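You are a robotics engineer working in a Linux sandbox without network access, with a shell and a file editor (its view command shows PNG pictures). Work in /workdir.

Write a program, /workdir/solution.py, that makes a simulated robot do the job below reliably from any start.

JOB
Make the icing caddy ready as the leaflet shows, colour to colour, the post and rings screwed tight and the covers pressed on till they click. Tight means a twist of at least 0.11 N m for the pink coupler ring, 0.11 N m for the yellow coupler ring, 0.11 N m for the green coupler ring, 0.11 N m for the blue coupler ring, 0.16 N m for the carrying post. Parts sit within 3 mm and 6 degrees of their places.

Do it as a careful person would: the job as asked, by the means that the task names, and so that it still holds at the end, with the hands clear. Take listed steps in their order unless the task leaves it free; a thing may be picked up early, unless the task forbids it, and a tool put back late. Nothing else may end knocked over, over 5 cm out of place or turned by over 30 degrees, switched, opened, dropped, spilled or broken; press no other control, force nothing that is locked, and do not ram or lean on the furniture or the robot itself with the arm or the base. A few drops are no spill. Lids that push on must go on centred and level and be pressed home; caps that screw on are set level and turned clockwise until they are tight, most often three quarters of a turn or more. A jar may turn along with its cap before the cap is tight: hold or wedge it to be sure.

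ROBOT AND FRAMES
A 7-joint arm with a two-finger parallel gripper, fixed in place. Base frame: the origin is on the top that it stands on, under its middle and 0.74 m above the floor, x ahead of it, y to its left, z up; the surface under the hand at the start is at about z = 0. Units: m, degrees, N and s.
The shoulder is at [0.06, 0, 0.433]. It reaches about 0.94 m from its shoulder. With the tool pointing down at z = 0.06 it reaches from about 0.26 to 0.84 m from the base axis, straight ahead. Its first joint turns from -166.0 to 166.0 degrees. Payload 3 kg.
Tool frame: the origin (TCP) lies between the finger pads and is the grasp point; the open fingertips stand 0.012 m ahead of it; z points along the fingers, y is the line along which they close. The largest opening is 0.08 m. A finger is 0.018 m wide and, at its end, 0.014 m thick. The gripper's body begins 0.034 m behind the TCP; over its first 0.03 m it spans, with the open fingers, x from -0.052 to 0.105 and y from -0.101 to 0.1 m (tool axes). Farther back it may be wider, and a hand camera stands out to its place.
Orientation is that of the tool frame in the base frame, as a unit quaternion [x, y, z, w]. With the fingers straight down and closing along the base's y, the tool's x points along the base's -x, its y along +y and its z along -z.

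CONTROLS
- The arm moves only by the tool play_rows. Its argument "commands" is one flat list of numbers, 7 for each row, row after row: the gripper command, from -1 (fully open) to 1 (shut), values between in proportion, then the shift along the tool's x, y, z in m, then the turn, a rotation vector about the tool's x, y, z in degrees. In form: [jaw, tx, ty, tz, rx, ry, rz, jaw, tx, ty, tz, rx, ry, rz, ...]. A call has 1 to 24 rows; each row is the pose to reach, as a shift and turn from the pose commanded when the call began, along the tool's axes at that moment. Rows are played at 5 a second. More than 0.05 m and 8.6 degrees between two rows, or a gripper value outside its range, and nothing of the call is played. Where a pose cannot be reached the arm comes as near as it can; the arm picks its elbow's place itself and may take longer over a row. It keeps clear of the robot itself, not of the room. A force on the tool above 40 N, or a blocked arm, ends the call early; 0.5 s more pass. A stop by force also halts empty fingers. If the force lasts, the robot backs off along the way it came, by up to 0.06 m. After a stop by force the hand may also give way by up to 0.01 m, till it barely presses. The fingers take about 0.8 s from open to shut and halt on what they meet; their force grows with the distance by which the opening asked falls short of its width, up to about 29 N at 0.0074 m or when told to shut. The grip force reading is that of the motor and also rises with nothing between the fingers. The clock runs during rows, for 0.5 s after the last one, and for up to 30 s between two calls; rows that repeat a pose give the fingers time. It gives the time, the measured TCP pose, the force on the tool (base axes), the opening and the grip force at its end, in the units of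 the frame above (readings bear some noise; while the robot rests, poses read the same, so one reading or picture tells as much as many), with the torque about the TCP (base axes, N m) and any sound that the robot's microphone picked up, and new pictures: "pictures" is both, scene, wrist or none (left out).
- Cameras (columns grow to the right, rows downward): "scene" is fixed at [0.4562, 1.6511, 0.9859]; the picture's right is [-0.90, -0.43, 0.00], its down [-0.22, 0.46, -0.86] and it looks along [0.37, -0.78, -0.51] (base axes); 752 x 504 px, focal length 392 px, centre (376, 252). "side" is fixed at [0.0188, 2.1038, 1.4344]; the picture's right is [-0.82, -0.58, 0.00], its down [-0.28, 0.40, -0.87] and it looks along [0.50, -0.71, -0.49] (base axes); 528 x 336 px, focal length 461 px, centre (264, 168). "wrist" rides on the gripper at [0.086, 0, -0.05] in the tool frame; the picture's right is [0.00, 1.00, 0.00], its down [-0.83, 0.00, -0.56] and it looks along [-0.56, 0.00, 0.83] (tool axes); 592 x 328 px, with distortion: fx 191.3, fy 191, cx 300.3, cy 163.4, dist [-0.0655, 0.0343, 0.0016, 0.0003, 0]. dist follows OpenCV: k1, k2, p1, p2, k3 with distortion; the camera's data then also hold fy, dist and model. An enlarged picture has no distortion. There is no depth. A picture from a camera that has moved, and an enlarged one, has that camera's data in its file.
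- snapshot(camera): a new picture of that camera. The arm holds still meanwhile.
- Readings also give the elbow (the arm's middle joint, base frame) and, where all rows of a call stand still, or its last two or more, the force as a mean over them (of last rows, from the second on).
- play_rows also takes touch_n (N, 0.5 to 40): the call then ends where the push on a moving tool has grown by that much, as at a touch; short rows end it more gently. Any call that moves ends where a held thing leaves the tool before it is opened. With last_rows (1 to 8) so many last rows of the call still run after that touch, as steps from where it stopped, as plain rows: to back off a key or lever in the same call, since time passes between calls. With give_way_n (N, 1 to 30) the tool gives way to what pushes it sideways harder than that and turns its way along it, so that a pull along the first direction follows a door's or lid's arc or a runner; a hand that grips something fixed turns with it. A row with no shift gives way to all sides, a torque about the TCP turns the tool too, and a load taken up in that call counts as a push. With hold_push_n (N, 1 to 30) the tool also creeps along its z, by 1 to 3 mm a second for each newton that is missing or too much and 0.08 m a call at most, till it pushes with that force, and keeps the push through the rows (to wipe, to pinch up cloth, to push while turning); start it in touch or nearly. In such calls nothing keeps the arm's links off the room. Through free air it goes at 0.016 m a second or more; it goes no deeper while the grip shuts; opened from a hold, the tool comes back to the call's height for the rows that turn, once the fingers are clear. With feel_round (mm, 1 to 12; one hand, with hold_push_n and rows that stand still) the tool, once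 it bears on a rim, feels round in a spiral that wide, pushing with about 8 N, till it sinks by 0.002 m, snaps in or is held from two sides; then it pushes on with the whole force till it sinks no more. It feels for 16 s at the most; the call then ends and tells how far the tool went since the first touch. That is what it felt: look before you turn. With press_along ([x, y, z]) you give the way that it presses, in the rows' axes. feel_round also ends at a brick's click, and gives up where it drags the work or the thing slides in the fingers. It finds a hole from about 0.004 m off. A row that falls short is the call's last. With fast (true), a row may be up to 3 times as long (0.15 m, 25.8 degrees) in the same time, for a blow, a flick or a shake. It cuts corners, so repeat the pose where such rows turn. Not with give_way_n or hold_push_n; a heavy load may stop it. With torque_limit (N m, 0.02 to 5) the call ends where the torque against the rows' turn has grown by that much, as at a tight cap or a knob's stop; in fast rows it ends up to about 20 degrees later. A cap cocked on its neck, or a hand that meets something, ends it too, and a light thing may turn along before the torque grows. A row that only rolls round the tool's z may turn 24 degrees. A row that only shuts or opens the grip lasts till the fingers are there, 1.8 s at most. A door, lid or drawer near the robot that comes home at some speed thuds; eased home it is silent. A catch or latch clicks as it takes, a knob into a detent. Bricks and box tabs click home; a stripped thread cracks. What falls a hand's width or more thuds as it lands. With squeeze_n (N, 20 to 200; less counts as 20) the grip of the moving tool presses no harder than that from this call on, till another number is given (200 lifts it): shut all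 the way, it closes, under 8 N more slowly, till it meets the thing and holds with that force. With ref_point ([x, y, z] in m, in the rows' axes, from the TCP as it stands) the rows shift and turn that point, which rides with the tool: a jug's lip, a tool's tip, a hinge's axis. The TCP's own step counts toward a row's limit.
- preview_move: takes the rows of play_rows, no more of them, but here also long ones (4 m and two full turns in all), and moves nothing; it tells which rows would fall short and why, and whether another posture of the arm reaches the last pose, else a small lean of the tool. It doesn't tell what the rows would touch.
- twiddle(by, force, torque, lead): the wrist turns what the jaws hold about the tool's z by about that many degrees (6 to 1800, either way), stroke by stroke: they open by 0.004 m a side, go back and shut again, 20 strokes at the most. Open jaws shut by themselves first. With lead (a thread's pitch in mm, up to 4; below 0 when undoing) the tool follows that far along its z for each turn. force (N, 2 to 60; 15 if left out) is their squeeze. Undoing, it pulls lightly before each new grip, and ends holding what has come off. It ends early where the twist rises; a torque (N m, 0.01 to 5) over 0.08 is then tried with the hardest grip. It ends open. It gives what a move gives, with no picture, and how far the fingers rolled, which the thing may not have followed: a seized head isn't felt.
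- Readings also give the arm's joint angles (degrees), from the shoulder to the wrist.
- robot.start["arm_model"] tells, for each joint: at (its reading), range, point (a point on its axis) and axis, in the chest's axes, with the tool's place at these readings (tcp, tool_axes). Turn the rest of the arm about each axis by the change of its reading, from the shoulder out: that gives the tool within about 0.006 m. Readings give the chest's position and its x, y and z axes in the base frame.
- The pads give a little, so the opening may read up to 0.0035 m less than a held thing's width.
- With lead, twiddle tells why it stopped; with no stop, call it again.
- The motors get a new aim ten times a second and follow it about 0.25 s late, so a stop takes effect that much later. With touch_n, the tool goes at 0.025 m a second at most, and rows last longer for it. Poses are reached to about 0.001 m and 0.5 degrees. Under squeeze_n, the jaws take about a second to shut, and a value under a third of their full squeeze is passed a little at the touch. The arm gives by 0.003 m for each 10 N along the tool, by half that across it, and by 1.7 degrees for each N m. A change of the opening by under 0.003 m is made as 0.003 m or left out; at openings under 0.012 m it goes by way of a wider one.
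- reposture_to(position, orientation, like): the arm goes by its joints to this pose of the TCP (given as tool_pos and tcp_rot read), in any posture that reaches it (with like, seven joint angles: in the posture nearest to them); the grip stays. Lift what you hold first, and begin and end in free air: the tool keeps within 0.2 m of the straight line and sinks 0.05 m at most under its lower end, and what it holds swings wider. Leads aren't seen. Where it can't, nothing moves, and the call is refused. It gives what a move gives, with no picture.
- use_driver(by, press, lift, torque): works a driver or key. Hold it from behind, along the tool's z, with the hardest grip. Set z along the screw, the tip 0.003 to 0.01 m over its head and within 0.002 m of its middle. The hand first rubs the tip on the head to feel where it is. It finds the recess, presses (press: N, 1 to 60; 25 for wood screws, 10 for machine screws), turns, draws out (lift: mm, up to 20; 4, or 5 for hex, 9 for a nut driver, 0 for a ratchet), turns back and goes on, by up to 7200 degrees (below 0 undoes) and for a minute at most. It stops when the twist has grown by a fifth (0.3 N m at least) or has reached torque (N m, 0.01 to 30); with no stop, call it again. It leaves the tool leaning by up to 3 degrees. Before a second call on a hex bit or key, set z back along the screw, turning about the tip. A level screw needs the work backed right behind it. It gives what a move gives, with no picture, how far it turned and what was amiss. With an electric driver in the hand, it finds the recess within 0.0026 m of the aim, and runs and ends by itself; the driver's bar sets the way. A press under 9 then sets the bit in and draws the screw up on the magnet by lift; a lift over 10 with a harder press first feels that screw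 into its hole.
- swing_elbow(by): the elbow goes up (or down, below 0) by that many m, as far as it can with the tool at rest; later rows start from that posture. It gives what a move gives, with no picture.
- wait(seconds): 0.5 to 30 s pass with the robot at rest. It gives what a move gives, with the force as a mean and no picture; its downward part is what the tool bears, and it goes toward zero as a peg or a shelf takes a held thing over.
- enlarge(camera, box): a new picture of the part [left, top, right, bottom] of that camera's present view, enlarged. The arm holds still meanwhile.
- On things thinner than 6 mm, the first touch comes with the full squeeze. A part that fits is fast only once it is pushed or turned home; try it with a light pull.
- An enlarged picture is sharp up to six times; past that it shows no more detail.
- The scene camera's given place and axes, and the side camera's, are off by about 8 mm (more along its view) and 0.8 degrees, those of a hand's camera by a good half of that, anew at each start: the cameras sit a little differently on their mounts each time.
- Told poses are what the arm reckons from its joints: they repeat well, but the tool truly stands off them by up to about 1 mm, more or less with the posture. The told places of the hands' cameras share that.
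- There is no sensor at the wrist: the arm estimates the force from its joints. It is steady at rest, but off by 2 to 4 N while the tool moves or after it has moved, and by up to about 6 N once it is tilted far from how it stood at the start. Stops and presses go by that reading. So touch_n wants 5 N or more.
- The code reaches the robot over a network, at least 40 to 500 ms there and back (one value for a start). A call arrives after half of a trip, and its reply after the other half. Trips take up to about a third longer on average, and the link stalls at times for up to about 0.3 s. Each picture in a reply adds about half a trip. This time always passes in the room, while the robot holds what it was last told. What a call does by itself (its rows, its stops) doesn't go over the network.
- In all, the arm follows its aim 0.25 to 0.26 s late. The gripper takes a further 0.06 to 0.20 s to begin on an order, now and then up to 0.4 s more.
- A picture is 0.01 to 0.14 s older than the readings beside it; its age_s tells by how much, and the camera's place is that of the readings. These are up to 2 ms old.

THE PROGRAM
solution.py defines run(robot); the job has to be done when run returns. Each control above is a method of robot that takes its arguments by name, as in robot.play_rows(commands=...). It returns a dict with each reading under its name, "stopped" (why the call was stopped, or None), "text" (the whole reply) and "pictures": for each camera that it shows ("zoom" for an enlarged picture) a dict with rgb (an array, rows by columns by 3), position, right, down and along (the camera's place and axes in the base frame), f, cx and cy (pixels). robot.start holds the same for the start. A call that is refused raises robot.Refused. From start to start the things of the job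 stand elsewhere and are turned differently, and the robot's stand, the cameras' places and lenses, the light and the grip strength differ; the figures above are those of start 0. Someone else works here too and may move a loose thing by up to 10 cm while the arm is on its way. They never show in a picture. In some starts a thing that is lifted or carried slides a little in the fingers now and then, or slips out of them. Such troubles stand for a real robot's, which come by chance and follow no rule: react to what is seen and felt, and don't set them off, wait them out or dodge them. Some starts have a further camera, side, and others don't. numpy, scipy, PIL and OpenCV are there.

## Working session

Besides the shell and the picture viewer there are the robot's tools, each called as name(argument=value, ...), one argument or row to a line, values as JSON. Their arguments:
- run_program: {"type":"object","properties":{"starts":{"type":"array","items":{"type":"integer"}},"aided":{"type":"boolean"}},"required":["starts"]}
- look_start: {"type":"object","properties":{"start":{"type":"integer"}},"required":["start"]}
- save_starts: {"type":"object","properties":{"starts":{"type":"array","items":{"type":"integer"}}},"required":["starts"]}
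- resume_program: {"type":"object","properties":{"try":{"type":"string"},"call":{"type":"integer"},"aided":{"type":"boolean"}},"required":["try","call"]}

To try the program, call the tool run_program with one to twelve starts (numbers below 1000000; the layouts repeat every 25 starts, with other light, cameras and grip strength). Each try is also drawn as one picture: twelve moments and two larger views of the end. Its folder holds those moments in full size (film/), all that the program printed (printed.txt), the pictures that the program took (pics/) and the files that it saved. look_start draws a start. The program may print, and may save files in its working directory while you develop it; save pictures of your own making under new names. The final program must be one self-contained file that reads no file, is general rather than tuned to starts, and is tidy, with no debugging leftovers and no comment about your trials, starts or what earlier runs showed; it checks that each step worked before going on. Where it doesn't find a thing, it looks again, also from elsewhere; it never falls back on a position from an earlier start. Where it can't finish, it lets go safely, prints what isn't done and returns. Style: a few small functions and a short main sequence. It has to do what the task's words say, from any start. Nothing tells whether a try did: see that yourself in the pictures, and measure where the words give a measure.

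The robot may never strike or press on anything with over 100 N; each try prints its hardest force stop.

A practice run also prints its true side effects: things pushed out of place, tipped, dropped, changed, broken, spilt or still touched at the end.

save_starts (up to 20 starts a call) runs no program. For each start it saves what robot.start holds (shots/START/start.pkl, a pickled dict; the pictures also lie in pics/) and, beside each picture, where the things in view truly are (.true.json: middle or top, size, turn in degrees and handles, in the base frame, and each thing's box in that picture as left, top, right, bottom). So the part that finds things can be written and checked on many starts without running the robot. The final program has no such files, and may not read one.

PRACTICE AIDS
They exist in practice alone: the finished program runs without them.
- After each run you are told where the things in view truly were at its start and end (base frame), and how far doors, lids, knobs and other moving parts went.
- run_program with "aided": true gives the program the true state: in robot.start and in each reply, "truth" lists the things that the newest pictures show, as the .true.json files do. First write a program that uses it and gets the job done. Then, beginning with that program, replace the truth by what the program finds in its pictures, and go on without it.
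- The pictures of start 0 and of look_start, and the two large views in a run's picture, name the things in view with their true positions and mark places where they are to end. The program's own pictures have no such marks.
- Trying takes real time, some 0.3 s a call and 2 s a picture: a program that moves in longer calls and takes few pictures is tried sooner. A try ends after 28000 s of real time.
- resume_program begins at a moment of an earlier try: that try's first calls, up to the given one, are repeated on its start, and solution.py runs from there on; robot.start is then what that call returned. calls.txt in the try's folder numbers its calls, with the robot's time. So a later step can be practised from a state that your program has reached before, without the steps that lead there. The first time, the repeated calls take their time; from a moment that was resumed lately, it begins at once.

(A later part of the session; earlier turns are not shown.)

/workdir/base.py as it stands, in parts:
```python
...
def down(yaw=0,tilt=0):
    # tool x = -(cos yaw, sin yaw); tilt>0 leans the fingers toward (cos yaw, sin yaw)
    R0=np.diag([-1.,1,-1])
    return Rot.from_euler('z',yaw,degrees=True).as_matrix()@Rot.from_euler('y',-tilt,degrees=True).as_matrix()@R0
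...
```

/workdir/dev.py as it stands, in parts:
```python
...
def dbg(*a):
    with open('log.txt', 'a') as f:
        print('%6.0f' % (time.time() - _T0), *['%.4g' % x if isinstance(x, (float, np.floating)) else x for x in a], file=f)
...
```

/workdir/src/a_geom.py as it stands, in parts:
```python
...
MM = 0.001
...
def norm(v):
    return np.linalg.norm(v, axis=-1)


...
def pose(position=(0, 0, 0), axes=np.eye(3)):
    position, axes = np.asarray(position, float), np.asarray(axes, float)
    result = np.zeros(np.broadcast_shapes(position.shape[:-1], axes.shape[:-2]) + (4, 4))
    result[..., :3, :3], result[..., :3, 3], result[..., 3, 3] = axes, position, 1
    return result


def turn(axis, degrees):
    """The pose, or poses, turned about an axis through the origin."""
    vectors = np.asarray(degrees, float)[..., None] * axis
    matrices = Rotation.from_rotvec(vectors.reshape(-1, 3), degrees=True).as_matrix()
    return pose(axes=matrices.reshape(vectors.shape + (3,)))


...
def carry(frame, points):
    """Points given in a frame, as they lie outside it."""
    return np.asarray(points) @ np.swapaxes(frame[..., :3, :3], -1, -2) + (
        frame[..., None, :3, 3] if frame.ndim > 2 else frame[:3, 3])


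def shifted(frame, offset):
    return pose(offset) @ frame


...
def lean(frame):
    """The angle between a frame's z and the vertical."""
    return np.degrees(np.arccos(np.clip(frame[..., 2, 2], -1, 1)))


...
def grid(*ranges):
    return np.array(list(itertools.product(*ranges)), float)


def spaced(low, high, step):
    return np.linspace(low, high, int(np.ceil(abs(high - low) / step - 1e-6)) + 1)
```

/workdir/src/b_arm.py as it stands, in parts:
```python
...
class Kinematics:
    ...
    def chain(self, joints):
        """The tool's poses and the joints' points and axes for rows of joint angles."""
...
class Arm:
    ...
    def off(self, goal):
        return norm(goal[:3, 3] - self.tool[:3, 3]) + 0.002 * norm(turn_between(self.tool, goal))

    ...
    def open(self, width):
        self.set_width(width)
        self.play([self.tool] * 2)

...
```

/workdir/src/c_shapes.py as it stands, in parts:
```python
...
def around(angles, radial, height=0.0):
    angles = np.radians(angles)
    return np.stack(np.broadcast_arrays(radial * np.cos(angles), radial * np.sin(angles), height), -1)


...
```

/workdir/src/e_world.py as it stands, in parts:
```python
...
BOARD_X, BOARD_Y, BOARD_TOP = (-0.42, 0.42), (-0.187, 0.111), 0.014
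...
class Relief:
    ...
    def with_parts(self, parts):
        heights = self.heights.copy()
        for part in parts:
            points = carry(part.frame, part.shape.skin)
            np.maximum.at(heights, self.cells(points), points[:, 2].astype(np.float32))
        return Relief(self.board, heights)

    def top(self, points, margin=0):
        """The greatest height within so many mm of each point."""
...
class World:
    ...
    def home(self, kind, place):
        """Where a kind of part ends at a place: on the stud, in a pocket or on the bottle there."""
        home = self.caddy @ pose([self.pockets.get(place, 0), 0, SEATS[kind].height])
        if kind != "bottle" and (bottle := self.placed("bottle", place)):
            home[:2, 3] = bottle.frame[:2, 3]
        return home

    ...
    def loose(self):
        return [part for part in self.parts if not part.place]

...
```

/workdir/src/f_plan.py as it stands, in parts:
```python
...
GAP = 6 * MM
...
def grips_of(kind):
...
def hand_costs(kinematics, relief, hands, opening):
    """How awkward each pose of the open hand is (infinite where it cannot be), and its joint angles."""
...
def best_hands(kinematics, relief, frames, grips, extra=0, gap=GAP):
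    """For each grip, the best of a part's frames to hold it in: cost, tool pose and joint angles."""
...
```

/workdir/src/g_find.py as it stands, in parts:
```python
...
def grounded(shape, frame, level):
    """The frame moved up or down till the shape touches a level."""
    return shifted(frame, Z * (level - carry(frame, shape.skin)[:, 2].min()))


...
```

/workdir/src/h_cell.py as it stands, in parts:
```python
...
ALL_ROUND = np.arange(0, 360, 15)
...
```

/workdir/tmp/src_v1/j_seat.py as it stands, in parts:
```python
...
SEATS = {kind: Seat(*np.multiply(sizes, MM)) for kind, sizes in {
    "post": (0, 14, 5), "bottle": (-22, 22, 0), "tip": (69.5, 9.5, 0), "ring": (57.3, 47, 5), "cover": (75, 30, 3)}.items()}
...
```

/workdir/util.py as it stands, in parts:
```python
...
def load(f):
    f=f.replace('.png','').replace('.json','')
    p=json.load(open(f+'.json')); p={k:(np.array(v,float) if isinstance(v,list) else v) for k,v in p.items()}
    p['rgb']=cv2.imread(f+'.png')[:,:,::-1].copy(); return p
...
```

```bash
cd /workdir && cat src/i_hand.py src/j_seat.py dev.py exp9.py exp10.py exp4.py t4.py ov.py sl.sh res.sh build.sh
```

```text
# ---------------------------------------------------------------- picking up and putting down

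Hold = collections.namedtuple("Hold", "cost hand joints opening")
Plan = collections.namedtuple("Plan", "cost grip pick put")
HOVER = 0.055
# How far out of plumb a part may be let go and still right itself.
LYING = {"post": 88.3, "bottle": 90, "tip": 107, "ring": 90, "cover": 90}
RIGHTS_ITSELF = {"post": (0,), "bottle": (0, 7.5), "tip": (0, 12, 24), "ring": (0, 15, 30, 42), "cover": (0, 7.5, 15)}


def spins(kind):
    """The turns about its axis that leave a part looking the same."""
    return turn(Z, np.arange(0, 360, 90 if kind == "bottle" else 15))


def flipped(shape, frame):
    return frame @ pose(shape.middle) @ turn(Y, 180) @ pose(-shape.middle)


def ways_to_pick(cell, part):
    """Sets of grips that can take a part where it is: with room to spare, closely, or askew."""
    relief = cell.world.relief()
    for gap, skews in ((GAP, [0]), (3.5 * MM, [0]), (10 * MM, [-24, -12, 12, 24]), (19 * MM, [-48, -36, 36, 48])):
        frames = pose(part.middle) @ turn(Z, skews)[:, None] @ pose(-part.middle) @ part.frame @ spins(part.kind)
        extra = np.repeat(np.abs(skews) / 8, frames.shape[1])
        best = best_hands(cell.arm.kinematics, relief, frames.reshape(-1, 4, 4), grips_of(part.kind), extra, gap)
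        yield {grip: Hold(cost + grip.cost, hand, joints, grip.width + 2 * gap) for grip, (cost, hand, joints) in best.items()}


def plan_move(cell, part, picks, goals, extra=0, most=60):
    """The best way to take a part to one of some poses with a single grip, or None."""
    grips = [grip for grip in picks if (lean(goals @ grip.frame) > 115).any()]
    grips = sorted(grips, key=lambda grip: picks[grip].cost + (180 - lean(goals @ grip.frame).max()) / 30)[:most]
    puts = best_hands(cell.arm.kinematics, cell.world.relief(without=part), goals, grips, extra)
    plans = [Plan(picks[grip].cost + put[0], grip, picks[grip], Hold(*put, grip.width + 2 * GAP))
             for grip, put in puts.items()]
    return min(plans, key=lambda plan: plan.cost, default=None)


def free_spots(world, part, count=4):
    """Level places with room round them, within easy reach and near the part."""
    relief = world.relief(without=part)
    spots = carry(world.board, grid(spaced(-0.51, 0.51, 0.015), spaced(-0.17, 0.12, 0.015), [0]))
    spots[:, 2] = relief.top(spots)
    rings = spots[:, None] + around(np.arange(0, 360, 20), np.arange(0.01, 0.121, 0.01)[:, None]).reshape(-1, 3)
    steps = (relief.top(rings, 5) - rings[..., 2]).reshape(len(spots), 12, -1)
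    level = np.cumprod((np.abs(steps) < MM).all(2), 1).sum(1) * 0.01
    room = np.cumprod((steps < 5 * MM).all(2), 1).sum(1) * 0.01
    merits = room + 0.5 * np.minimum(level, 0.07) - 0.05 * norm(spots - part.middle) - 0.3 * np.maximum(0, np.abs(norm(spots) - 0.58) - 0.1)
    merits[(level < 0.025) | (spots[:, 2] > BOARD_TOP + MM)] = -np.inf
    for _ in range(count):
        best = merits.argmax()
        if np.isfinite(merits[best]):
            yield spots[best]
        merits[norm(spots - spots[best]) < 0.08] = -np.inf


def stances(part, tilt, misses):
    """Poses in which to let a part go so that it comes to rest at a tilt, and how far each is off."""
    misses = np.unique(np.outer((-1, 1), misses))
    frames = [grounded(part.shape, turn(Y, tilt + miss) @ pose(-part.shape.middle * bool(tilt)), 0) for miss in misses]
    return np.array(frames), np.abs(misses)


def plan_standing(cell, part, picks, spots):
    """The best way to stand a part upright on one of some free spots."""
    frames, misses = stances(part, 0, RIGHTS_ITSELF[part.kind])
    goals = pose(spots)[:, None, None] @ turn(Z, ALL_ROUND[::2, None]) @ frames
    extra = misses / 10 + 0.2 * np.arange(len(spots))[:, None, None] + np.zeros(goals.shape[:3])
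    return plan_move(cell, part, picks, goals.reshape(-1, 4, 4), extra.ravel(), most=30)


def plan_laying(cell, part, picks, spots):
    """The best way to lay a part down on a free spot so that it can be turned upright from there."""
    frames, misses = stances(part, LYING[part.kind], (0, 12) if lean(part.frame) > 130 else (0,))
    goals = pose(spots)[:, None, None, None] @ turn(Z, ALL_ROUND[::2, None, None]) @ frames[:, None] @ turn(Z, (0, 180))
    grips = sorted((grip for grip in grips_of(part.kind) if 37 < LYING[part.kind] - grip.tilt < 53), key=lambda grip: grip.cost)[:8]
    onward = [hand_costs(cell.arm.kinematics, cell.world.relief(without=part), goals[:, :, misses.argmin(), side].reshape(-1, 4, 4) @ grip.frame, grip.width + 2 * GAP)[0]
              for grip in grips for side in (0, 1)]
    extra = np.min(onward, 0).reshape(*goals.shape[:2], 1, 1) + misses[:, None] / 10 + np.zeros(goals.shape[:4])
    return plan_move(cell, part, picks, goals.reshape(-1, 4, 4), extra.ravel(), most=20)


def plan_next(cell, part, places):
    """How to bring a part to its place, or failing that a step nearer; and whether it gets there."""
    for picks in ways_to_pick(cell, part):
        upright = {grip: hold for grip, hold in picks.items() if part.kind != "post" or grip.tilt == 0}
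        direct = plan_move(cell, part, upright, places) if len(places) else None
        if direct and direct.cost < 7:
            return direct, True
        spots = np.array(list(free_spots(cell.world, part)))
        options = [(direct, 0), (plan_standing(cell, part, picks, spots), 4), (plan_laying(cell, part, picks, spots), 5 + 4 * (part.kind != "cover"))]
        dbg("options", part, [plan and round(plan.cost + more, 1) for plan, more in options])  #D
        options = [(plan.cost + more, plan) for plan, more in options if plan]
        if options:
            plan = min(options, key=lambda option: option[0])[1]
            return plan, plan is direct
    return None, False


def refit(cell, part, views):
    """Fits a part anew in close pictures, either way round. Tells whether it is still there."""
    finder = Finder(views, cell.world, [other for other in cell.world.parts if other is not part
                                        and norm(other.middle - views[0].eye) < norm(part.middle - views[0].eye)])
    guesses = [part.frame] + [flipped(part.shape, part.frame)] * (part.kind in ("ring", "cover") and part.doubtful)
    found = finder.near(part, guesses)
    dbg("refit", part, found.quality, found.evidence, (found.frame - part.frame)[:3, 3] * 1e3)  #D
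    if found.quality > 0.4:
        part.frame = found.frame
    return found.quality > 0.4


def look_into(cell, part):
    """Looks along a lying part's axis to see at which end its mouth is."""
    axis = part.frame[:3, 2] * [1, 1, 0]
    directions = [Z + slant * sign * unit(axis) for slant in (0.9, 0.6) for sign in (-1, 1)]
    view = cell.look(part.middle, directions, 0.22, 0.1, across=np.cross(axis, Z))
    if view and not refit(cell, part, [view]):
        raise Trouble(f"the {part} is no longer where it was")
    part.doubtful = False


def pick(cell, part, plan):
    arm, before = cell.arm, part.frame
    arm.set_width(plan.pick.opening)
    cell.travel(shifted(plan.pick.hand, Z * HOVER), plan.pick.joints)
    if not refit(cell, part, [cell.picture(part.middle, part.shape.length + 0.05)]):
        raise Trouble(f"the {part} is no longer where it was")
    hand = part.frame @ inverse(before) @ plan.pick.hand
    arm.reach(shifted(hand, Z * 0.03))
    arm.move(hand, touch_n=9)
    if arm.off(hand) > 4 * MM:
        raise Trouble(f"the hand met something on its way down to the {part}")
    arm.settle(hand)
    cell.grip = plan.grip.inverse.copy()
    arm.shut()
    if not -4.5 * MM < arm.width - plan.grip.width < 2 * MM:
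        raise Trouble(f"the fingers did not get the {part}")
    cell.held = part


def see_grip(cell, view):
    """Finds how the held part sits in the fingers: it may have slid or swung down."""
    part, expected, across = cell.held, view.tool @ cell.grip, view.tool[:3, 1]
    down = unit(np.cross(across, np.cross(across, Z)))
    hidden = view.covered_by([other for other in cell.world.parts if other is not part], view.tool[:3, 3])
    fits = []
    for slides, swings in (((0, 4), (0,)), ((0, 4, 8, 12), (-24, -12, 0, 12, 24))):
        fits += [fit([view], part.shape, nudged(expected, np.append(slide * MM * down, swing * across), view.tool[:3, 3]),
                     (1.5 * MM, MM, 4 * MM, 0.5, 8, 0.5), FINE, [hidden], np.column_stack([np.cross(across, down), across, down]))
                 for slide, swing in grid(slides, swings)]
        found = max(fits, key=lambda one: one.evidence)
        if found.quality > 0.6:
            break
    new = inverse(view.tool) @ found.frame
    dbg("grip", part, found.quality, (carry(new, part.shape.middle) - carry(cell.grip, part.shape.middle)) * 1e3, turn_between(cell.grip, new))  #D
    if found.quality < 0.35:
        raise Trouble(f"the {part} has shifted in the fingers")
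    cell.grip, part.frame = new, found.frame


def hand_for(cell, goal):
    """The tool's pose that brings the held part to a pose, a round one turned as little as may be."""
    now = cell.arm.tool @ cell.grip
    options = goal @ (spins("bottle") if cell.held.kind == "bottle" else turn(Z, np.arange(0, 360, 0.25)))
    return options[norm(turn_between(now, options)).argmin()] @ inverse(cell.grip)


def let_go(cell, width):
    arm, part = cell.arm, cell.held
    part.frame, cell.held = arm.tool @ cell.grip, None
    arm.open(width + 2 * GAP)
    arm.reach(shifted(arm.tool, Z * 0.05), 0.02)


def set_down(cell, plan):
    """Puts the held part down on the free spot that a plan ends at."""
    arm, part, goal = cell.arm, cell.held, plan.put.hand @ plan.grip.inverse
    cell.travel(shifted(plan.put.hand, Z * 0.03), plan.put.joints)
    see_grip(cell, cell.picture(carry(arm.tool @ cell.grip, part.shape.middle), part.shape.length + 0.04))
    hand = goal @ inverse(cell.grip)
    arm.reach(shifted(hand, Z * 0.008))
    arm.move(shifted(hand, -Z * 0.002), 0.002, touch_n=5)
    let_go(cell, plan.grip.width)
    tilt = LYING[part.kind] if lean(goal) > 60 else 0
    across = goal[:3, 1] if not tilt else np.cross(Z, goal[:3, 2])
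    anchor = part.shape.middle * bool(tilt)
    resting = pose(carry(goal, anchor)) @ turn(Z, heading(across) - 90) @ turn(Y, tilt) @ pose(-anchor)
    part.frame = grounded(part.shape, resting, cell.world.floor.top(carry(goal, anchor)))


# ---------------------------------------------------------------- putting parts in their places

# For each kind: how high its foot ends above the caddy's top, how far above that it first meets
# what it goes on, and how far above that it rests before it is screwed or pressed home.
Seat = collections.namedtuple("Seat", "height entry rest")
SEATS = {kind: Seat(*np.multiply(sizes, MM)) for kind, sizes in {
    "post": (0, 14, 5), "bottle": (-22, 22, 0), "tip": (69.5, 9.5, 0), "ring": (57.3, 47, 5), "cover": (75, 30, 3)}.items()}


def home_of(world, kind, colour):
    """Where a kind of part ends at a colour's pocket, or the post on its stud."""
    return world.caddy @ pose([world.pockets.get(colour, 0), 0, SEATS[kind].height])


def see_home(cell, view, kind, colour):
    """A part's home as a picture shows it: by the caddy's edges, and by the bottle if it goes on one."""
    world = cell.world
    placed = [part for part in world.parts if part.place or part is cell.held]
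    found = fit([view], CADDY, world.caddy, (2 * MM, 2 * MM, MM, 0.05, 0.05, 0.2), FINE[1:], [view.covered_by(placed)])
    dbg("caddy", found.quality, (found.frame - world.caddy)[:3, 3] * 1e3)  #D
    error = found.frame @ inverse(world.caddy)
    if kind in ("post", "bottle"):
        return error @ home_of(world, kind, colour)
    bottle = world.placed("bottle", colour)
    hidden = view.covered_by([part for part in placed if part is not bottle], bottle.middle)
    found = fit([view], bottle.shape, error @ bottle.frame, (MM, MM, 0.2 * MM, 0.2, 0.2, 2), FINE[1:], [hidden])
    dbg("bottle", found.quality, (found.frame - error @ bottle.frame)[:3, 3] * 1e3)  #D
    return found.frame @ pose(Z * (SEATS[kind].height - SEATS["bottle"].height))


def lower_onto(cell, plan, colour):
    """Lines the held part up over its home and lowers it till it rests there."""
    arm, part = cell.arm, cell.held
    seat = SEATS[part.kind]
    cell.travel(shifted(plan.put.hand, Z * (seat.entry - seat.rest + 0.014)), plan.put.joints)
    view = cell.picture(carry(arm.tool @ cell.grip, np.zeros(3)), part.shape.length + 0.08)
    see_grip(cell, view)
    home = see_home(cell, view, part.kind, colour)
    hand = hand_for(cell, home)
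    arm.reach(shifted(hand, Z * (seat.entry + 0.005)))
    arm.settle(shifted(hand, Z * (seat.entry + 0.005)))
    dbg("before", ((arm.tool @ cell.grip)[:3, 3] - home[:3, 3]) * 1e3)  #D
    arm.move(shifted(hand, -Z * 0.008), 0.003, touch_n=7)
    dbg("touch", ((arm.tool @ cell.grip)[:3, 3] - home[:3, 3]) * 1e3)  #D
    if (arm.tool - hand)[2, 3] > seat.rest + 4 * MM:
        arm.play([arm.tool] * 3, hold_push_n=8, feel_round=4, press_along=(-arm.tool[2, :3]).tolist())
        dbg("felt", ((arm.tool @ cell.grip)[:3, 3] - home[:3, 3]) * 1e3)  #D
    if (arm.tool - hand)[2, 3] > seat.rest + 4 * MM:
        raise Trouble(f"the {part} did not go into its place")


def free_turn(cell, hand, opening):
    """The pose and joints from which the open hand can turn farthest clockwise, and by how much."""
    hands = hand @ turn(Z, np.arange(0, 360, 7.5))
    costs, joints = hand_costs(cell.arm.kinematics, cell.world.relief(), hands, opening)
    goes_on = np.isfinite(costs + np.roll(costs, -1)) & (np.abs(joints - np.roll(joints, -1, 0))[:, 6] < 20)
    steps = np.cumprod([np.roll(goes_on, -count) for count in range(24)], 0).sum(0)
    if steps.max() < 4:
        raise Trouble("there is no room to turn")
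    first = np.argmax(steps - np.abs(joints - cell.arm.joints).sum(1) / 1000 - np.minimum(costs, 9) / 20)
    return hands[first], joints[first], 7.5 * steps[first]


def turn_back(arm, start, opening, angle):
    """Opens, turns back by an angle to the start of a stroke and grips again."""
    arm.set_width(opening)
    centred = pose(start[:3, 3], arm.tool[:3, :3])
    poses = [arm.tool, centred, *start @ turn(Z, spaced(angle, 0, 22)[1:]), start, start, start]
    arm.play(poses, [arm.jaw] * (len(poses) - 2) + [1, 1])
    arm.jaw = 1.0
    arm.check_free()


# ---- development helpers
import pickle, time, base64, zlib
np.set_printoptions(precision=4, suppress=True, linewidth=200)
_T0 = time.time()
def dbg(*a):
    with open('log.txt', 'a') as f:
        print('%6.0f' % (time.time() - _T0), *['%.4g' % x if isinstance(x, (float, np.floating)) else x for x in a], file=f)
class Logged:
    def __init__(self, robot):
        self._r, self.start, self.Refused, self.n = robot, robot.start, robot.Refused, 0
    def __getattr__(self, name):
        def call(**k):
            self.n += 1
            short = {a: b for a, b in k.items() if a not in ('commands', 'position', 'orientation', 'like', 'box', 'camera')}
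            if 'commands' in k:
                c = np.array(k['commands']).reshape(-1, 7); short = f"{len(c)}r j{c[-1,0]:.2f} {(c[-1,1:4]*1e3).round(1)} {c[-1,4:].round(1)} {short or ''}"
            try: r = getattr(self._r, name)(**k)
            except self.Refused as e:
                dbg(f'#{self.n}', name, short, 'REFUSED', e); raise
            if name == 'enlarge': dbg(f'#{self.n} pic'); return r
            extra = [l for l in r['text'].split('\n') if not l.split(':')[0].strip() in ('clock','tool_pos','tcp_rot','ft_force','ft_torque','width','finger_force','joint angles','elbow','chest position','chest axes',"joints allow a turn about the tool's z of")]
            dbg(f'#{self.n}', name[:4], short, '-> t%.1f' % r['clock'], (np.array(r['tool_pos'])*1e3).round(1), 'F', r['ft_force'], 'T', r['ft_torque'], 'w%.1f' % (r['width']*1e3), 'q', np.round(r['joint angles']).astype(int), ' | '.join(extra))
            return r
        return call
def save_state(cell, name, **more):
    w = cell.world
    st = dict(kin=cell.arm.kinematics.__dict__, mount=cell.mount.__dict__, jaw=cell.arm.jaw, caddy=w.caddy, board=w.board, leaflet=w.leaflet, hue=w.hue, n=cell.robot.n,
              parts=[{k: v for k, v in p.__dict__.items() if k != 'shape'} for p in w.parts], held=w.parts.index(cell.held) if cell.held else None, grip=cell.grip, more=more)
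    pickle.dump(st, open(f'state_{cell.robot.n:04d}_{name}.pkl', 'wb')); dbg('STATE', name, cell.robot.n)
def load_state(cls, robot, st):
    cell = cls.__new__(cls); cell.robot = robot
    arm = cell.arm = Arm.__new__(Arm); arm.robot = robot; arm.kinematics = Kinematics.__new__(Kinematics); arm.kinematics.__dict__ = st['kin']; arm.jaw = st['jaw']
    if robot is not None: arm.read(robot.start); robot.n = st['n']
    cell.mount = Mount.__new__(Mount); cell.mount.__dict__ = st['mount']
    w = cell.world = World(st.get('board', st['caddy']), st['leaflet'], st['hue']); w.caddy = st['caddy']
    for d in st['parts']:
        p = Part(d['kind'], d['colour'], d['frame']); p.__dict__.update(d); w.parts.append(p)
    cell.held = None if st['held'] is None else w.parts[st['held']]; cell.grip = st['grip']
    return cell
STATE = None

def bring(cell, part, place):
    while True:
        if part.kind in ('cover', 'ring') and part.doubtful and 60 < lean(part.frame) < 120: look_into(cell, part)
        plan, there = plan_next(cell, part, place @ spins(part.kind))
        dbg('plan', part, there, plan.cost, plan.grip.tilt, plan.grip.width, plan.grip.frame[:3, 3] * 1e3)
        pick(cell, part, plan)
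        if there: return plan
        set_down(cell, plan)

def put(cell, part, colour):
    plan = bring(cell, part, home_of(cell.world, part.kind, colour))
    lower_onto(cell, plan, colour)
    let_go(cell, plan.grip.width); part.place = colour
    v = cell.picture(part.middle, 0.08)
    f = fit([v], part.shape, part.frame, (0.003, 0.003, 0.004, 3, 3, 0.1), FINE)
    dbg('seated', f.quality, (f.frame - home_of(cell.world, part.kind, colour))[:3, 3] * 1e3, lean(f.frame))
    part.frame = f.frame
    cell.arm.play([cell.arm.tool])
    save_state(cell, part.kind)

def run(robot):
    robot = Logged(robot)
    cell = load_state(Cell, robot, STATE); W, arm = cell.world, cell.arm
    for p in W.parts:
        if p.place in COLOURS: p.frame = home_of(W, 'bottle', p.place) @ turn(Z, 0)
    get = lambda k, c: [p for p in W.parts if p.kind == k and p.colour == c and not p.place]
    for colour, xy in (('blue', (0.542, 0.474, 0)), ('yellow', (0.6, 0.378, 0))):
        put(cell, min(get('tip', None), key=lambda p: norm(p.middle - xy)), colour)
    for colour in ('yellow', 'blue'):
        put(cell, get('ring', colour)[0], colour)

def bring(cell, part, place):
    while True:
        if part.kind in ('cover', 'ring') and part.doubtful and 60 < lean(part.frame) < 120: look_into(cell, part)
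        plan, there = plan_next(cell, part, place @ spins(part.kind))
        dbg('plan', part, there, plan.cost, plan.grip.tilt, plan.grip.width, plan.grip.frame[:3, 3] * 1e3)
        pick(cell, part, plan)
        if there: return plan
        set_down(cell, plan)

def check(cell, part, colour):
    v = cell.picture(part.middle, 0.08)
    f = fit([v], part.shape, part.frame, (0.003, 0.003, 0.004, 3, 3, 0.1), FINE)
    dbg('seated', f.quality, (f.frame - home_of(cell.world, part.kind, colour))[:3, 3] * 1e3, lean(f.frame))
    part.frame = f.frame

def run(robot):
    robot = Logged(robot)
    cell = load_state(Cell, robot, STATE); W, arm = cell.world, cell.arm
    robot.n = 311; arm.jaw = 1
    for c in ('yellow', 'blue'): W.placed('ring', c).frame[2, 3] = home_of(W, 'ring', c)[2, 3]
    for k in range(4):
        arm.play([arm.tool @ turn(Z, a) for a in (8, 16, 24, 32, 32)]); dbg(arm.reply['ft_torque'], arm.tool[2, 3])
    arm.open(0.045); dbg(arm.reply['ft_torque']); arm.reach(shifted(arm.tool, Z * 0.05))
    for colour in ('blue', 'yellow'):
        part = [p for p in W.parts if p.kind == 'cover' and p.colour == colour][0]
        plan = bring(cell, part, home_of(W, 'cover', colour))
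        lower_onto(cell, plan, colour)
        let_go(cell, plan.grip.width); part.place = colour
        check(cell, part, colour)
        top = carry(part.frame, Z * part.shape.length)
        hands = pose(top + Z * 0.018) @ hand_down(ALL_ROUND)
        costs, joints = hand_costs(arm.kinematics, W.relief(), hands, 0)
        best = np.argmin(costs + np.abs(joints - arm.joints).sum(1) / 150)
        arm.set_width(0); cell.travel(hands[best], joints[best])
        arm.play([arm.tool]); save_state(cell, 'press')
        for k in range(9):
            arm.move(shifted(arm.tool, -Z * 0.002), 0.001); dbg(arm.tool[2, 3] - top[2] - 0.012, arm.reply['ft_force'])
            if arm.reply['ft_force'][2] > 28: break
        arm.reach(shifted(hands[best], Z * 0.03)); arm.open(0.05)
        check(cell, part, colour)

def run(robot):
    robot = Logged(robot)
    cell = Cell(robot)
    cell.find_bearings()
    dbg('caddy', cell.world.caddy[:3, 3], 'mount', cell.mount.correction[:3, 3], turn_between(np.eye(4), cell.mount.correction))
    cell.survey()
    cell.arm.play([cell.arm.tool])
    dbg('missing', cell.missing())
    save_state(cell, 'survey')
from data import *
import time,sys,solution
solution.dbg=lambda *a:print('      ',*a)
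np.set_printoptions(precision=3)
H={'post':0.05,'bottle':0.022,'tip':0.113,'ring':0.0995,'cover':0.1175}
for f in sys.argv[1:]:
  cell=load_state(Cell,None,pickle.load(open(f,'rb'))); W=cell.world; print(f,cell.missing())
  cell.arm.kinematics.low[[1,3]]=-97,28; cell.arm.kinematics.high[1]=97
  for kind in ('post','bottle','tip','ring','cover'):
   for n,p in enumerate([p for p in W.parts if p.kind==kind]):
    x=0 if p.kind=='post' else POCKETS[COLOURS.index(p.colour) if p.colour else n]
    place=W.board@pose([x,0,H[kind]])
    for step in range(4):
        t=time.time()
        pl,done=plan_next(cell,p,place@spins(p.kind))
        d=pl and 'cost %.1f tilt %d w %d/%d pick lean %.0f put lean %.0f q %s %s'%(pl.cost,pl.grip.tilt,pl.grip.width*1e3,pl.pick.opening*1e3,180-lean(pl.pick.hand),180-lean(pl.put.hand),pl.pick.joints.round().astype(int),pl.put.joints.round().astype(int))
        if not done or pl.cost>5 or step: print('%-13s lean %3.0f'%(p,lean(p.frame)),done,d,'%.1fs'%(time.time()-t))
        if done or not pl: break
        g=pl.put.hand@pl.grip.inverse; tilt=LYING[kind] if lean(g)>60 else 0
        p.frame=grounded(p.shape,pose(g[:3,3])@turn(Z,heading(g[:3,2]))@turn(Y,tilt),W.floor.top(g[:3,3]))
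    p.frame=place
from solution import *
import util, pickle, glob
def state(path):
    return load_state(Cell,None,pickle.load(open(path,'rb')))
def view(cell,path,width):
    return View(util.load(path),cell.mount,width)
def image(v,k=2):
    return cv2.resize(np.clip(v.rgb[:,:,::-1],0,255).astype(np.uint8),None,fx=k,fy=k,interpolation=cv2.INTER_CUBIC)
def draw(im,v,shape,frame,col=(0,0,255),k=2):
    _,px,_=v.edges(shape,frame)
    for q in px: cv2.circle(im,tuple(((q+0.5)*k*8-4).astype(int)),8,col,-1,cv2.LINE_AA,3)
def sheet(ims,cols=2,path='tmp/a.png'):
    while len(ims)%cols: ims.append(ims[0]*0)
    cv2.imwrite(path,np.vstack([np.hstack(ims[i:i+cols]) for i in range(0,len(ims),cols)]))
#!/bin/bash
# short log: sl.sh RUN [from-call]
f=$(ls -d runs/$1*)/log.txt
grep -E -v '^ *[0-9]+ #[0-9]+ pic$' $f | awk '/#[0-9]+ play/ && !/stopped|sound|heard|click|thud|crack|REFUSED|felt|since/ {next} {print}' | sed -E 's/ q \[[^]]*\]//; s/mean force: \[[^]]*\]//; s/; the commanded pose.*//; s/the force on the tool changed by as much as was asked/TOUCH/; s/the torque grew by the amount asked/TORQUE/; s/np.float64//g' | cut -c1-260
cat $(dirname $f)/printed.txt | tail -20
#!/bin/bash
# res.sh statefile exp.py : build with embedded state
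cat src/[a-z]_*.py dev.py > solution.py
python3 -c "
import base64,zlib,sys
print('STATE = pickle.loads(zlib.decompress(base64.b64decode(%r)))'%base64.b64encode(zlib.compress(open('$1','rb').read())))" >> solution.py
cat $2 >> solution.py
#!/bin/bash
cat "$@" > /workdir/solution.py
```

```bash
cd /workdir && ls runs && ls runs/017_start0 && grep -n "heard" runs/017_start0/log.txt | cut -c1-400 | head; cat runs/017_start0/calls.txt | tail -5 | cut -c1-300; grep -n -i -E "torque|TORQUE" runs/016*/log.txt | cut -c1-420 | tail -12; python3 -c "
import pickle
s=pickle.load(open('shots/0/start.pkl','rb')); print(s.keys())"
```

```text
002_start1
003_start0
004_start0
005_start0
006_start0
006_start11
006_start3
006_start5
006_start6
006_start9
007_start0
008_start0
009_start0
010_start0
011_start0
012_start0
013_start0
014_start0
015_start0
016_start0
017_start0
calls.txt
film
film.png
log.txt
pics
printed.txt
solution.py
state_0356_press.pkl
state_0408_press.pkl
73:   333 #361 play 5r j1.00 [ 0. -0.  2.] [-0.  0. -0.]  -> t779.7 [408.3 369.5 169.1] F [0.7, -1.8, 11.1] T [0.01, 0.28, -0.18] w0.0 q [  23   24   21  134  -20   25 -119] mean force: [-0.51, -1.55, 11.02] | heard: snap
153:   464 #415 play 5r j1.00 [-0. -0.  2.] [-0.  0. -0.]  -> t881.5 [547.2 231.4 168.9] F [-2.5, -0.1, 19.1] T [-0.16, 0.13, -0.18] w0.0 q [   2   27   22  128  -21   28 -125] mean force: [-2.57, -0.16, 19.15] | heard: snap
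417 885.1 s play_rows
418 886.4 s play_rows
419 887.8 s play_rows
420 889.4 s play_rows
421 889.6 s enlarge
12:   197 #278 play 6r j1.00 [-0.  0.  0.] [ 0.  -0.  82.5] {'hold_push_n': 4, 'torque_limit': 0.25} -> t586.9 [545.  229.9 123.7] F [0.4, 1.4, 4.3] T [-0.1, 0.08, -0.04] w34.4 q [ 60  37 -31 125  41  28  87] 
15:   208 #280 play 6r j1.00 [-0.  0.  0.] [-0.   0.  82.5] {'hold_push_n': 4, 'torque_limit': 0.25} -> t592.8 [545.6 230.2 124.3] F [-1.4, 1.0, 2.5] T [0.05, 0.09, -0.07] w34.4 q [ 58  37 -29 125  39  28  89] 
18:   223 #282 play 6r j1.00 [-0.  0.  0.] [-0.   0.  82.5] {'hold_push_n': 4, 'torque_limit': 0.25} -> t599.1 [545.  229.7 124. ] F [1.3, 1.0, 4.8] T [0.02, 0.17, -0.07] w34.0 q [ 57  36 -28 126  38  26  89] 
21:   238 #284 play 6r j1.00 [-0.  0.  0.] [ 0.  -0.  82.5] {'hold_push_n': 4, 'torque_limit': 0.25} -> t605.2 [545.2 230.1 122.7] F [-1.1, 2.4, 4.1] T [0.14, 0.34, -0.12] w33.5 q [ 56  36 -27 126  37  26  90] 
24:   250 #286 play 6r j1.00 [ 0.  0. -0.] [-0.  -0.  82.5] {'hold_push_n': 4, 'torque_limit': 0.25} -> t611.0 [544.8 229.9 124.3] F [1.8, 2.7, 3.2] T [-0.26, 0.25, -0.07] w34.0 q [ 55  35 -26 126  36  25  91] 
27:   261 #288 play 6r j1.00 [-0.  0.  0.] [-0.  -0.  82.5] {'hold_push_n': 4, 'torque_limit': 0.25} -> t616.3 [545.6 230.5 123.7] F [1.0, 0.5, 2.7] T [0.05, 0.2, -0.04] w34.4 q [ 54  35 -25 126  34  26  92] 
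30:   273 #290 play 6r j1.00 [0. 0. 0.] [-0.  -0.  82.5] {'hold_push_n': 4, 'torque_limit': 0.25} -> t622.1 [545.2 229.8 124.7] F [1.1, 0.1, -1.0] T [0.03, 0.16, -0.1] w33.7 q [ 47  33 -19 127  27  24  70] stopped in row 5: the torque grew by the amount asked; the commanded pose is now the measured one
41:   300 #298 play 12r j1.00 [0. 0. 0.] [  0.   0. 180.] {'hold_push_n': 4, 'torque_limit': 0.25} -> t641.0 [407.2 369.4 124.1] F [-0.9, -2.2, 2.8] T [0.05, 0.08, -0.1] w33.7 q [ 76  32 -24 132  35  22  82] 
44:   320 #300 play 12r j1.00 [ 0.  0. -0.] [ -0.  -0. 180.] {'hold_push_n': 4, 'torque_limit': 0.25} -> t650.2 [406.7 370.1 123.9] F [1.1, -2.7, 3.9] T [0.04, 0.19, -0.15] w33.7 q [ 74  32 -23 132  33  22  84] 
47:   339 #302 play 12r j1.00 [ 0. -0. -0.] [  0.  -0. 180.] {'hold_push_n': 4, 'torque_limit': 0.25} -> t658.2 [407.6 369.2 123. ] F [1.2, -2.2, 2.3] T [-0.1, 0.1, -0.01] w33.5 q [ 72  31 -21 132  31  21  84] 
50:   357 #304 play 12r j1.00 [-0.  0.  0.] [  0.  -0. 180.] {'hold_push_n': 4, 'torque_limit': 0.25} -> t666.1 [406.7 369.6 123.5] F [3.7, -4.3, 5.9] T [-0.06, 0.23, -0.02] w33.5 q [ 70  31 -19 132  30  20  86] 
53:   369 #306 play 12r j1.00 [-0.  0.  0.] [  0.  -0. 180.] {'hold_push_n': 4, 'torque_limit': 0.25} -> t672.6 [405.9 371.8 124.2] F [2.6, 0.7, 1.3] T [-0.05, 0.3, -0.05] w34.0 q [ 33  29  12 133 -19  19 -53] stopped in row 2: the torque grew by the amount asked; the commanded pose is now the measured one
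dict_keys(['stopped', 'text', 'clock', 'tool_pos', 'tcp_rot', 'ft_force', 'ft_torque', 'width', 'finger_force', 'joint angles', 'elbow', 'chest position', 'chest axes', 'pictures', 'arm_model'])
```

View /workdir/start0/pics/000_scene.png

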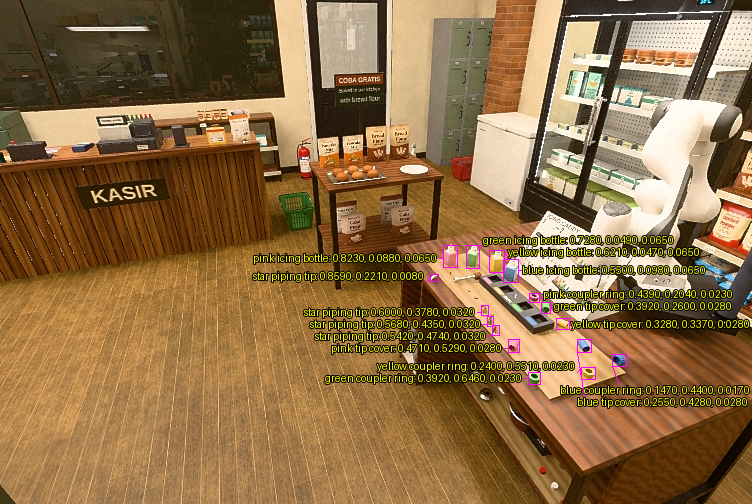

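```bash
cd /workdir && head -16 runs/017_start0/log.txt | cut -c1-250; grep -E "seated|grip|caddy|bottle |before|touch " runs/015_start0/log.txt runs/017_start0/log.txt | cut -c1-200 | grep -v play; cat runs/016_start0/solution.py | tail -32
```

```text
   220 #312 play 5r j1.00 [ 0. -0.  0.] [ 0.  0. 32.]  -> t680.5 [407.2 370.5 124.3] F [3.3, -3.4, 2.6] T [-0.24, 0.14, 0.27] w34.2 q [ 43  28   4 134  -7  18 -15] 
   220 [-0.24, 0.14, 0.27] 0.1243
   225 #313 play 5r j1.00 [ 0. -0.  0.] [ 0.  0. 32.]  -> t682.3 [407.9 370.7 124.7] F [5.7, -0.5, 0.2] T [-0.23, -0.05, 0.22] w34.0 q [ 50  28  -2 134   1  18  11] 
   225 [-0.23, -0.05, 0.22] 0.1247
   229 #314 play 5r j1.00 [0. 0. 0.] [-0. -0. 32.]  -> t684.0 [406.6 370.8 124.4] F [4.9, -1.5, 1.8] T [-0.21, 0.34, 0.07] w34.0 q [ 56  29  -8 133  10  19  36] 
   229 [-0.21, 0.34, 0.07] 0.1244
   234 #315 play 5r j1.00 [ 0.  0. -0.] [ 0. -0. 32.]  -> t685.8 [405.1 371.6 124.5] F [-1.1, 2.1, 1.7] T [-0.23, 0.17, 0.11] w33.8 q [ 64  30 -14 133  21  20  61] 
   234 [-0.23, 0.17, 0.11] 0.1245
   236 #316 play 2r j-0.12 [0. 0. 0.] [ 0. -0. -0.]  -> t687.2 [405.9 372.  124.5] F [-0.3, -0.2, -0.7] T [-0.11, 0.07, -0.12] w44.8 q [ 64  30 -14 133  21  20  61] mean force: [-0.68, 0.25, -0.08]
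   236 [-0.11, 0.07, -0.12]
   237 #317 play 4r j-0.12 [ -0.1  -0.3 -50. ] [ 0. -0. -0.]  -> t688.7 [406.1 371.4 174.2] F [0.3, 1.2, 0.8] T [-0.12, 0.02, -0.12] w44.8 q [ 68  22 -19 135  16  25  64] mean force: [0.55, 0.78, 0.41]
   242 #318 play 24r j-0.12 [101.1 -40.    9.7] [ -13.9    7.4 -125.3]  -> t694.7 [298.6 385.2 164.9] F [0.5, 0.2, -0.1] T [0.02, 0.07, -0.05] w44.8 q [ 40  18  17 144  20  22 -60] 
   243 #319 play 3r j-0.12 [-0.8  7.   1.7] [-0.9 -0.5 -8.4]  -> t696.1 [291.  385.5 164. ] F [0.8, 1.5, -0.7] T [-0.17, 0.1, -0.06] w44.8 q [ 37  18  20 144  20  22 -68] 
   244 #320 play 3r j-0.12 [ 1.5 -1.6  7. ] [ 0.2 -0.1 -0.2]  -> t697.4 [291.5 384.9 156.9] F [0.6, -0.2, 0.7] T [0.04, 0.1, -0.05] w44.8 q [ 37  19  20 144  21  21 -70] mean force: [0.95, 0.23, 0.29]
   245 #321 pic
   246 refit blue cover 0.5995 16.56 [-21.607   26.9246  -0.0066]
runs/015_start0/log.txt:    29 grip tip 0.8174 [ 0.1441 -0.2554  0.2602] [ 0.0481  0.7066 -0.0005]
runs/015_start0/log.txt:    29 caddy 0.9294 [-0.5239 -0.4495 -0.0397]
runs/015_start0/log.txt:    29 bottle 0.7067 [-1.6649  0.2725 -0.0878]
runs/015_start0/log.txt:    31 before [ 0.1263 -0.3148 14.5537]
runs/015_start0/log.txt:    35 touch [ 0.7263  0.4852 -1.2463]
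runs/015_start0/log.txt:    39 seated 0.7684 [-1.9871  0.0118  0.1762] 0.4021
runs/015_start0/log.txt:    68 grip tip 0.7356 [ 0.5699 -0.1665 -0.1253] [-0.0181  0.2394  0.0001]
runs/015_start0/log.txt:    68 caddy 0.8975 [-0.1414 -0.4503  0.1454]
runs/015_start0/log.txt:    68 bottle 0.7875 [ 0.3216 -1.2737 -0.0941]
runs/015_start0/log.txt:    73 before [-0.5897 -0.4037 14.8314]
runs/015_start0/log.txt:    77 touch [ 0.2845 -0.0291 -0.6633]
runs/015_start0/log.txt:    81 seated 0.7971 [ 0.1772 -1.9648  0.3752] 0.4987
runs/015_start0/log.txt:   114 grip yellow ring 0.8239 [-0.8927 -0.2744  0.8549] [-0.026  -0.6895 -0.0007]
runs/015_start0/log.txt:   114 caddy 0.9474 [-0.0911 -0.2783 -0.0462]
runs/015_start0/log.txt:   114 bottle 0.7705 [-1.067  -0.3389 -0.0346]
runs/015_start0/log.txt:   119 before [-0.8202 -0.1505 52.274 ]
runs/015_start0/log.txt:   126 touch [ 0.6492 -0.4921  5.2786]
runs/015_start0/log.txt:   131 seated 0.6398 [-0.9617 -0.7539  5.9727] 0.8426
runs/015_start0/log.txt:   164 grip blue ring 0.7971 [-1.5329 -0.1859  0.6548] [-0.0351  1.2896  0.0479]
runs/015_start0/log.txt:   164 caddy 0 [0. 0. 0.]
runs/015_start0/log.txt:   164 bottle 0.03969 [-0.1822  0.2383  0.    ]
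runs/015_start0/log.txt:   168 before [-0.5296 -0.1742 52.8098]
runs/015_start0/log.txt:   175 touch [-0.494   0.079   5.7211]
runs/015_start0/log.txt:   179 seated 0.6873 [-0.964   0.4461  5.1204] 1.396
runs/017_start0/log.txt:   270 grip blue cover 0.8702 [ 0.1936 -0.1512 -0.0905] [-0.0018  3.4773 -0.0302]
runs/017_start0/log.txt:   304 grip blue cover 0.7037 [-0.5507 -0.0134  1.2846] [ 0.0332 -1.089  -0.0321]
runs/017_start0/log.txt:   304 caddy 0 [0. 0. 0.]
runs/017_start0/log.txt:   304 bottle 0 [0. 0. 0.]
runs/017_start0/log.txt:   307 before [-0.091   0.2672 35.194 ]
runs/017_start0/log.txt:   312 touch [-0.0701  0.1297  0.4748]
runs/017_start0/log.txt:   316 seated 0.8186 [ 0.4769 -0.2041  0.6096] 0.1153
runs/017_start0/log.txt:   352 seated 0.6875 [ 0.1729 -0.6152 -0.2516] 1.445
runs/017_start0/log.txt:   386 grip yellow cover 0.6508 [-0.8018 -0.2572  1.7597] [-0.0057 -0.5853 -0.0473]
runs/017_start0/log.txt:   422 grip yellow cover 0.7837 [0.1839 0.35   0.8207] [ 0.1539 -3.121  -0.1379]
runs/017_start0/log.txt:   422 caddy 0.9448 [-0.5577 -0.4952  0.0301]
runs/017_start0/log.txt:   422 bottle 0 [0. 0. 0.]
runs/017_start0/log.txt:   424 before [ 0.3146 -0.0062 35.2597]
runs/017_start0/log.txt:   429 touch [ 0.6156  0.4018 -0.1403]
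runs/017_start0/log.txt:   433 seated 0.7645 [-0.1179  0.1141  0.3787] 0.212
runs/017_start0/log.txt:   478 seated 0.5741 [ 0.4249  0.0417 -0.8099] 0.269

def run(robot):
    robot = Logged(robot)
    cell = load_state(Cell, robot, STATE); W, arm = cell.world, cell.arm
    for colour in ('yellow', 'blue'):
        ring = W.placed('ring', colour)
        hand = pose([*ring.frame[:2, 3], home_of(W, 'ring', colour)[2, 3] + 0.0225]) @ hand_down(0)
        start, joints, angle = free_turn(cell, hand, 0.043)
        dbg('stroke', angle, joints)
        arm.set_width(0.043); cell.travel(start, joints); arm.shut()
        for k in range(12):
            before = arm.tool
            arm.play(arm.tool @ turn(Z, spaced(0, angle, 15)[1:]), hold_push_n=4, torque_limit=0.25)
            done = -turn_between(before, arm.tool)[2]
            dbg('turned', done, arm.tool[2, 3] - before[2, 3], arm.reply['ft_torque'])
            if arm.reply['stopped']: break
            turn_back(arm, start, 0.043, angle)
        if colour == 'blue':
            for k in range(5):
                arm.play([arm.tool @ turn(Z, 3)] * 2); dbg(arm.reply['ft_torque'], arm.reply['finger_force'])
            for k in range(3):
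                turn_back(arm, start, 0.043, done)
                for k in range(3):
                    arm.play([arm.tool @ turn(Z, a) for a in (15, 30, 45, 45)]); dbg(arm.reply['ft_torque'], arm.tool[2, 3])
                done = 135
        arm.open(0.045); arm.reach(shifted(arm.tool, Z * 0.05))
        v = cell.picture(ring.middle, 0.08)
        f = fit([v], ring.shape, home_of(W, 'ring', colour), (0.003, 0.003, 0.004, 1, 1, 0.1), (4 * MM,) + FINE)
        dbg('seated', f.quality, (f.frame - home_of(W, 'ring', colour))[:3, 3] * 1e3, lean(f.frame))
        ring.frame = f.frame
    arm.play([arm.tool])
    save_state(cell, 'screwed')
```

```bash
cd /workdir && git init -q . 2>/dev/null; cat > src/i_move.py <<'EOF'


# ---------------------------------------------------------------- planning the next move

Hold = collections.namedtuple("Hold", "cost hand joints opening")
Plan = collections.namedtuple("Plan", "cost part grip pick put place")

# Ways to take a part: its grips, the gap beside each finger and how far askew the hand comes down.
Style = collections.namedtuple("Style", "grips gap skews")
PLAIN = [Style(grips_of, GAP, [0]), Style(grips_of, 3.5 * MM, [0])]
AWKWARD = [Style(end_grips_of, 4 * MM, [0]), Style(grips_of, 10 * MM, [-24, -12, 12, 24]),
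           Style(grips_of, 18 * MM, [-48, -36, 36, 48])]

# The lean of a part that lies, and how far out of plumb it may be let go and still right itself.
LYING = {"post": 88.3, "bottle": 90, "tip": 107, "ring": 90, "cover": 90}
RIGHTS_ITSELF = {"post": (0,), "bottle": (0, 7.5), "tip": (0, 12, 24), "ring": (0, 15, 30, 42), "cover": (0, 7.5, 15)}


def spins(kind):
    """The turns about its axis that leave a part looking the same."""
    return turn(Z, np.arange(0, 360, 90 if kind == "bottle" else 15))


def ways_to_pick(cell, part, style, relief):
    """For each grip that can take a part where it is, the best way to do so."""
    skewed = pose(part.middle) @ turn(Z, style.skews) @ pose(-part.middle) @ part.frame
    frames = skewed[:, None] @ spins(part.kind)
    extra = np.repeat(np.abs(style.skews) / 8, frames.shape[1])
    best = best_hands(cell.arm.kinematics, relief, frames.reshape(-1, 4, 4), style.grips(part.kind), extra, style.gap)
    overhangs = part.kind == "bottle" and lean(part.frame) > 45
    return {grip: Hold(cost + grip.cost + 3 * (overhangs and grip.width < 0.03), hand, joints, grip.width + 2 * style.gap)
            for grip, (cost, hand, joints) in best.items()}


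def plan_carry(cell, part, picks, relief, goals, extra=0, most=60):
    """The best way to take a part to one of some poses with a single grip, or None."""
    grips = [grip for grip in picks if (lean(goals @ grip.frame) > 115).any()]
    grips = sorted(grips, key=lambda grip: picks[grip].cost + (180 - lean(goals @ grip.frame).max()) / 30)[:most]
    puts = best_hands(cell.arm.kinematics, relief, goals, grips, extra)
    plans = [Plan(picks[grip].cost + put[0], part, grip, picks[grip], Hold(*put, grip.width + 2 * GAP), None)
             for grip, put in puts.items()]
    return min(plans, key=lambda plan: plan.cost, default=None)


def free_spots(relief, near, count=4):
    """Level places with room round them, within easy reach and near a point."""
    spots = carry(relief.board, grid(spaced(-0.51, 0.51, 0.015), spaced(-0.17, 0.12, 0.015), [0]))
    spots[:, 2] = relief.top(spots)
    rings = spots[:, None] + around(np.arange(0, 360, 20), np.arange(0.01, 0.121, 0.01)[:, None]).reshape(-1, 3)
    steps = (relief.top(rings, 5) - rings[..., 2]).reshape(len(spots), 12, -1)
    level = np.cumprod((np.abs(steps) < MM).all(2), 1).sum(1) * 0.01
    room = np.cumprod((steps < 5 * MM).all(2), 1).sum(1) * 0.01
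    far = np.maximum(0, np.abs(norm(spots) - 0.58) - 0.1)
    merits = room + 0.5 * np.minimum(level, 0.07) - 0.05 * norm(spots - near) - 0.3 * far
    merits[(level < 0.025) | (spots[:, 2] > BOARD_TOP + MM)] = -np.inf
    for _ in range(count):
        best = merits.argmax()
        if np.isfinite(merits[best]):
            yield spots[best]
        merits[norm(spots - spots[best]) < 0.08] = -np.inf


def stances(part, tilt, misses):
    """Poses in which to let a part go so that it comes to rest at a tilt, and how far each is off."""
    misses = np.unique(np.outer((-1, 1), misses))
    frames = [grounded(part.shape, turn(Y, tilt + miss) @ pose(-part.shape.middle * bool(tilt)), 0) for miss in misses]
    return np.array(frames), np.abs(misses)


def plan_standing(cell, part, picks, relief, spots):
    """The best way to stand a part upright on one of some free spots."""
    frames, misses = stances(part, 0, RIGHTS_ITSELF[part.kind])
    goals = pose(spots)[:, None, None] @ turn(Z, ALL_ROUND[::2, None]) @ frames
    extra = misses / 10 + 0.2 * np.arange(len(spots))[:, None, None] + np.zeros(goals.shape[:3])
    return plan_carry(cell, part, picks, relief, goals.reshape(-1, 4, 4), extra.ravel(), most=30)


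def plan_laying(cell, part, picks, relief, spots):
    """The best way to lay a part down on a free spot so that it can be turned upright from there."""
    tilt = LYING[part.kind]
    frames, misses = stances(part, tilt, (0, 12) if lean(part.frame) > 130 else (0,))
    goals = pose(spots)[:, None, None, None] @ turn(Z, ALL_ROUND[::2, None, None]) @ frames[:, None] @ turn(Z, (0, 180))
    righting = sorted((grip for grip in grips_of(part.kind) if 37 < tilt - grip.tilt < 53), key=lambda grip: grip.cost)
    rests = goals[:, :, misses.argmin()].reshape(-1, 4, 4)
    onward = [hand_costs(cell.arm.kinematics, relief, rests @ grip.frame, grip.width + 2 * GAP)[0] for grip in righting[:8]]
    onward = np.reshape(onward, (-1, *goals.shape[:2], 1, 2)).min((0, 4))[..., None]
    extra = onward + misses[:, None] / 10 + np.zeros(goals.shape[:4])
    return plan_carry(cell, part, picks, relief, goals.reshape(-1, 4, 4), extra.ravel(), most=20)


def plan_move(cell, part, style, place=None):
    """How to bring a part to a place or else to a spot where it is easier to take; None if there is no way."""
    world, options = cell.world, []
    picks = ways_to_pick(cell, part, style, world.relief())
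    if not picks:
        return None
    if place:
        goal = shifted(world.home(part.kind, place), Z * SEATS[part.kind].rest)
        if direct := plan_carry(cell, part, picks, world.relief([part]), goal @ spins(part.kind)):
            options.append((direct.cost, direct._replace(place=place)))
    if not options or direct.cost > 7:
        relief = world.relief([part], filled=True)
        spots = np.array(list(free_spots(relief, part.middle)))
        for planner, toll in ((plan_standing, 4), (plan_laying, 5 if part.kind == "cover" else 9)):
            if plan := planner(cell, part, picks, relief, spots):
                options.append((plan.cost + toll, plan))
    dbg("options", part, place, style.gap, [round(cost, 1) for cost, _ in options])  #D
    return min(options, key=lambda option: option[0], default=(0, None))[1]


def blockers(cell, part):
    """The loose parts that are in the way of the best grip on a part."""
    world = cell.world
    others = [other for other in world.loose() if other is not part and norm(other.middle - part.middle) < 0.3]
    holds = sorted(ways_to_pick(cell, part, PLAIN[0], world.relief(others)).values(), key=lambda hold: hold.cost)
    return [other for hold in holds[:1] for other in others
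            if np.isinf(hand_costs(cell.arm.kinematics, world.floor.with_parts([other]), hold.hand[None], hold.opening)[0])]


def choose_move(cell, wishes):
    """The plainest move that furthers one of some wishes, each of them a part and a place for it."""
    plain = ((part, style, place) for style in PLAIN for part, place in wishes)
    clearing = ((other, style) for part, _ in wishes for other in blockers(cell, part) for style in PLAIN)
    awkward = ((part, style) for style in AWKWARD for part, _ in wishes)
    plans = (plan_move(cell, *attempt) for attempt in itertools.chain(plain, clearing, awkward))
    return next(filter(None, plans), None)


def hemmed_in_later(cell):
    """The loose parts that the hand could no longer take once the caddy is filled."""
    world = cell.world
    return [part for part in world.loose() if part.kind not in ("post", "bottle") and norm(part.middle - world.caddy[:3, 3]) < 0.35
            and not ways_to_pick(cell, part, PLAIN[0], world.relief(set(world.loose()) - {part}, filled=True))]
EOF
git rm -q --cached src/i_hand.py 2>/dev/null; mv src/i_hand.py tmp/i_hand_old.py; mv src/j_seat.py tmp/j_seat_old.py; rm -rf .git; ls src
```

```text
a_geom.py
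b_arm.py
c_shapes.py
d_view.py
e_world.py
f_plan.py
g_find.py
h_cell.py
i_move.py
```

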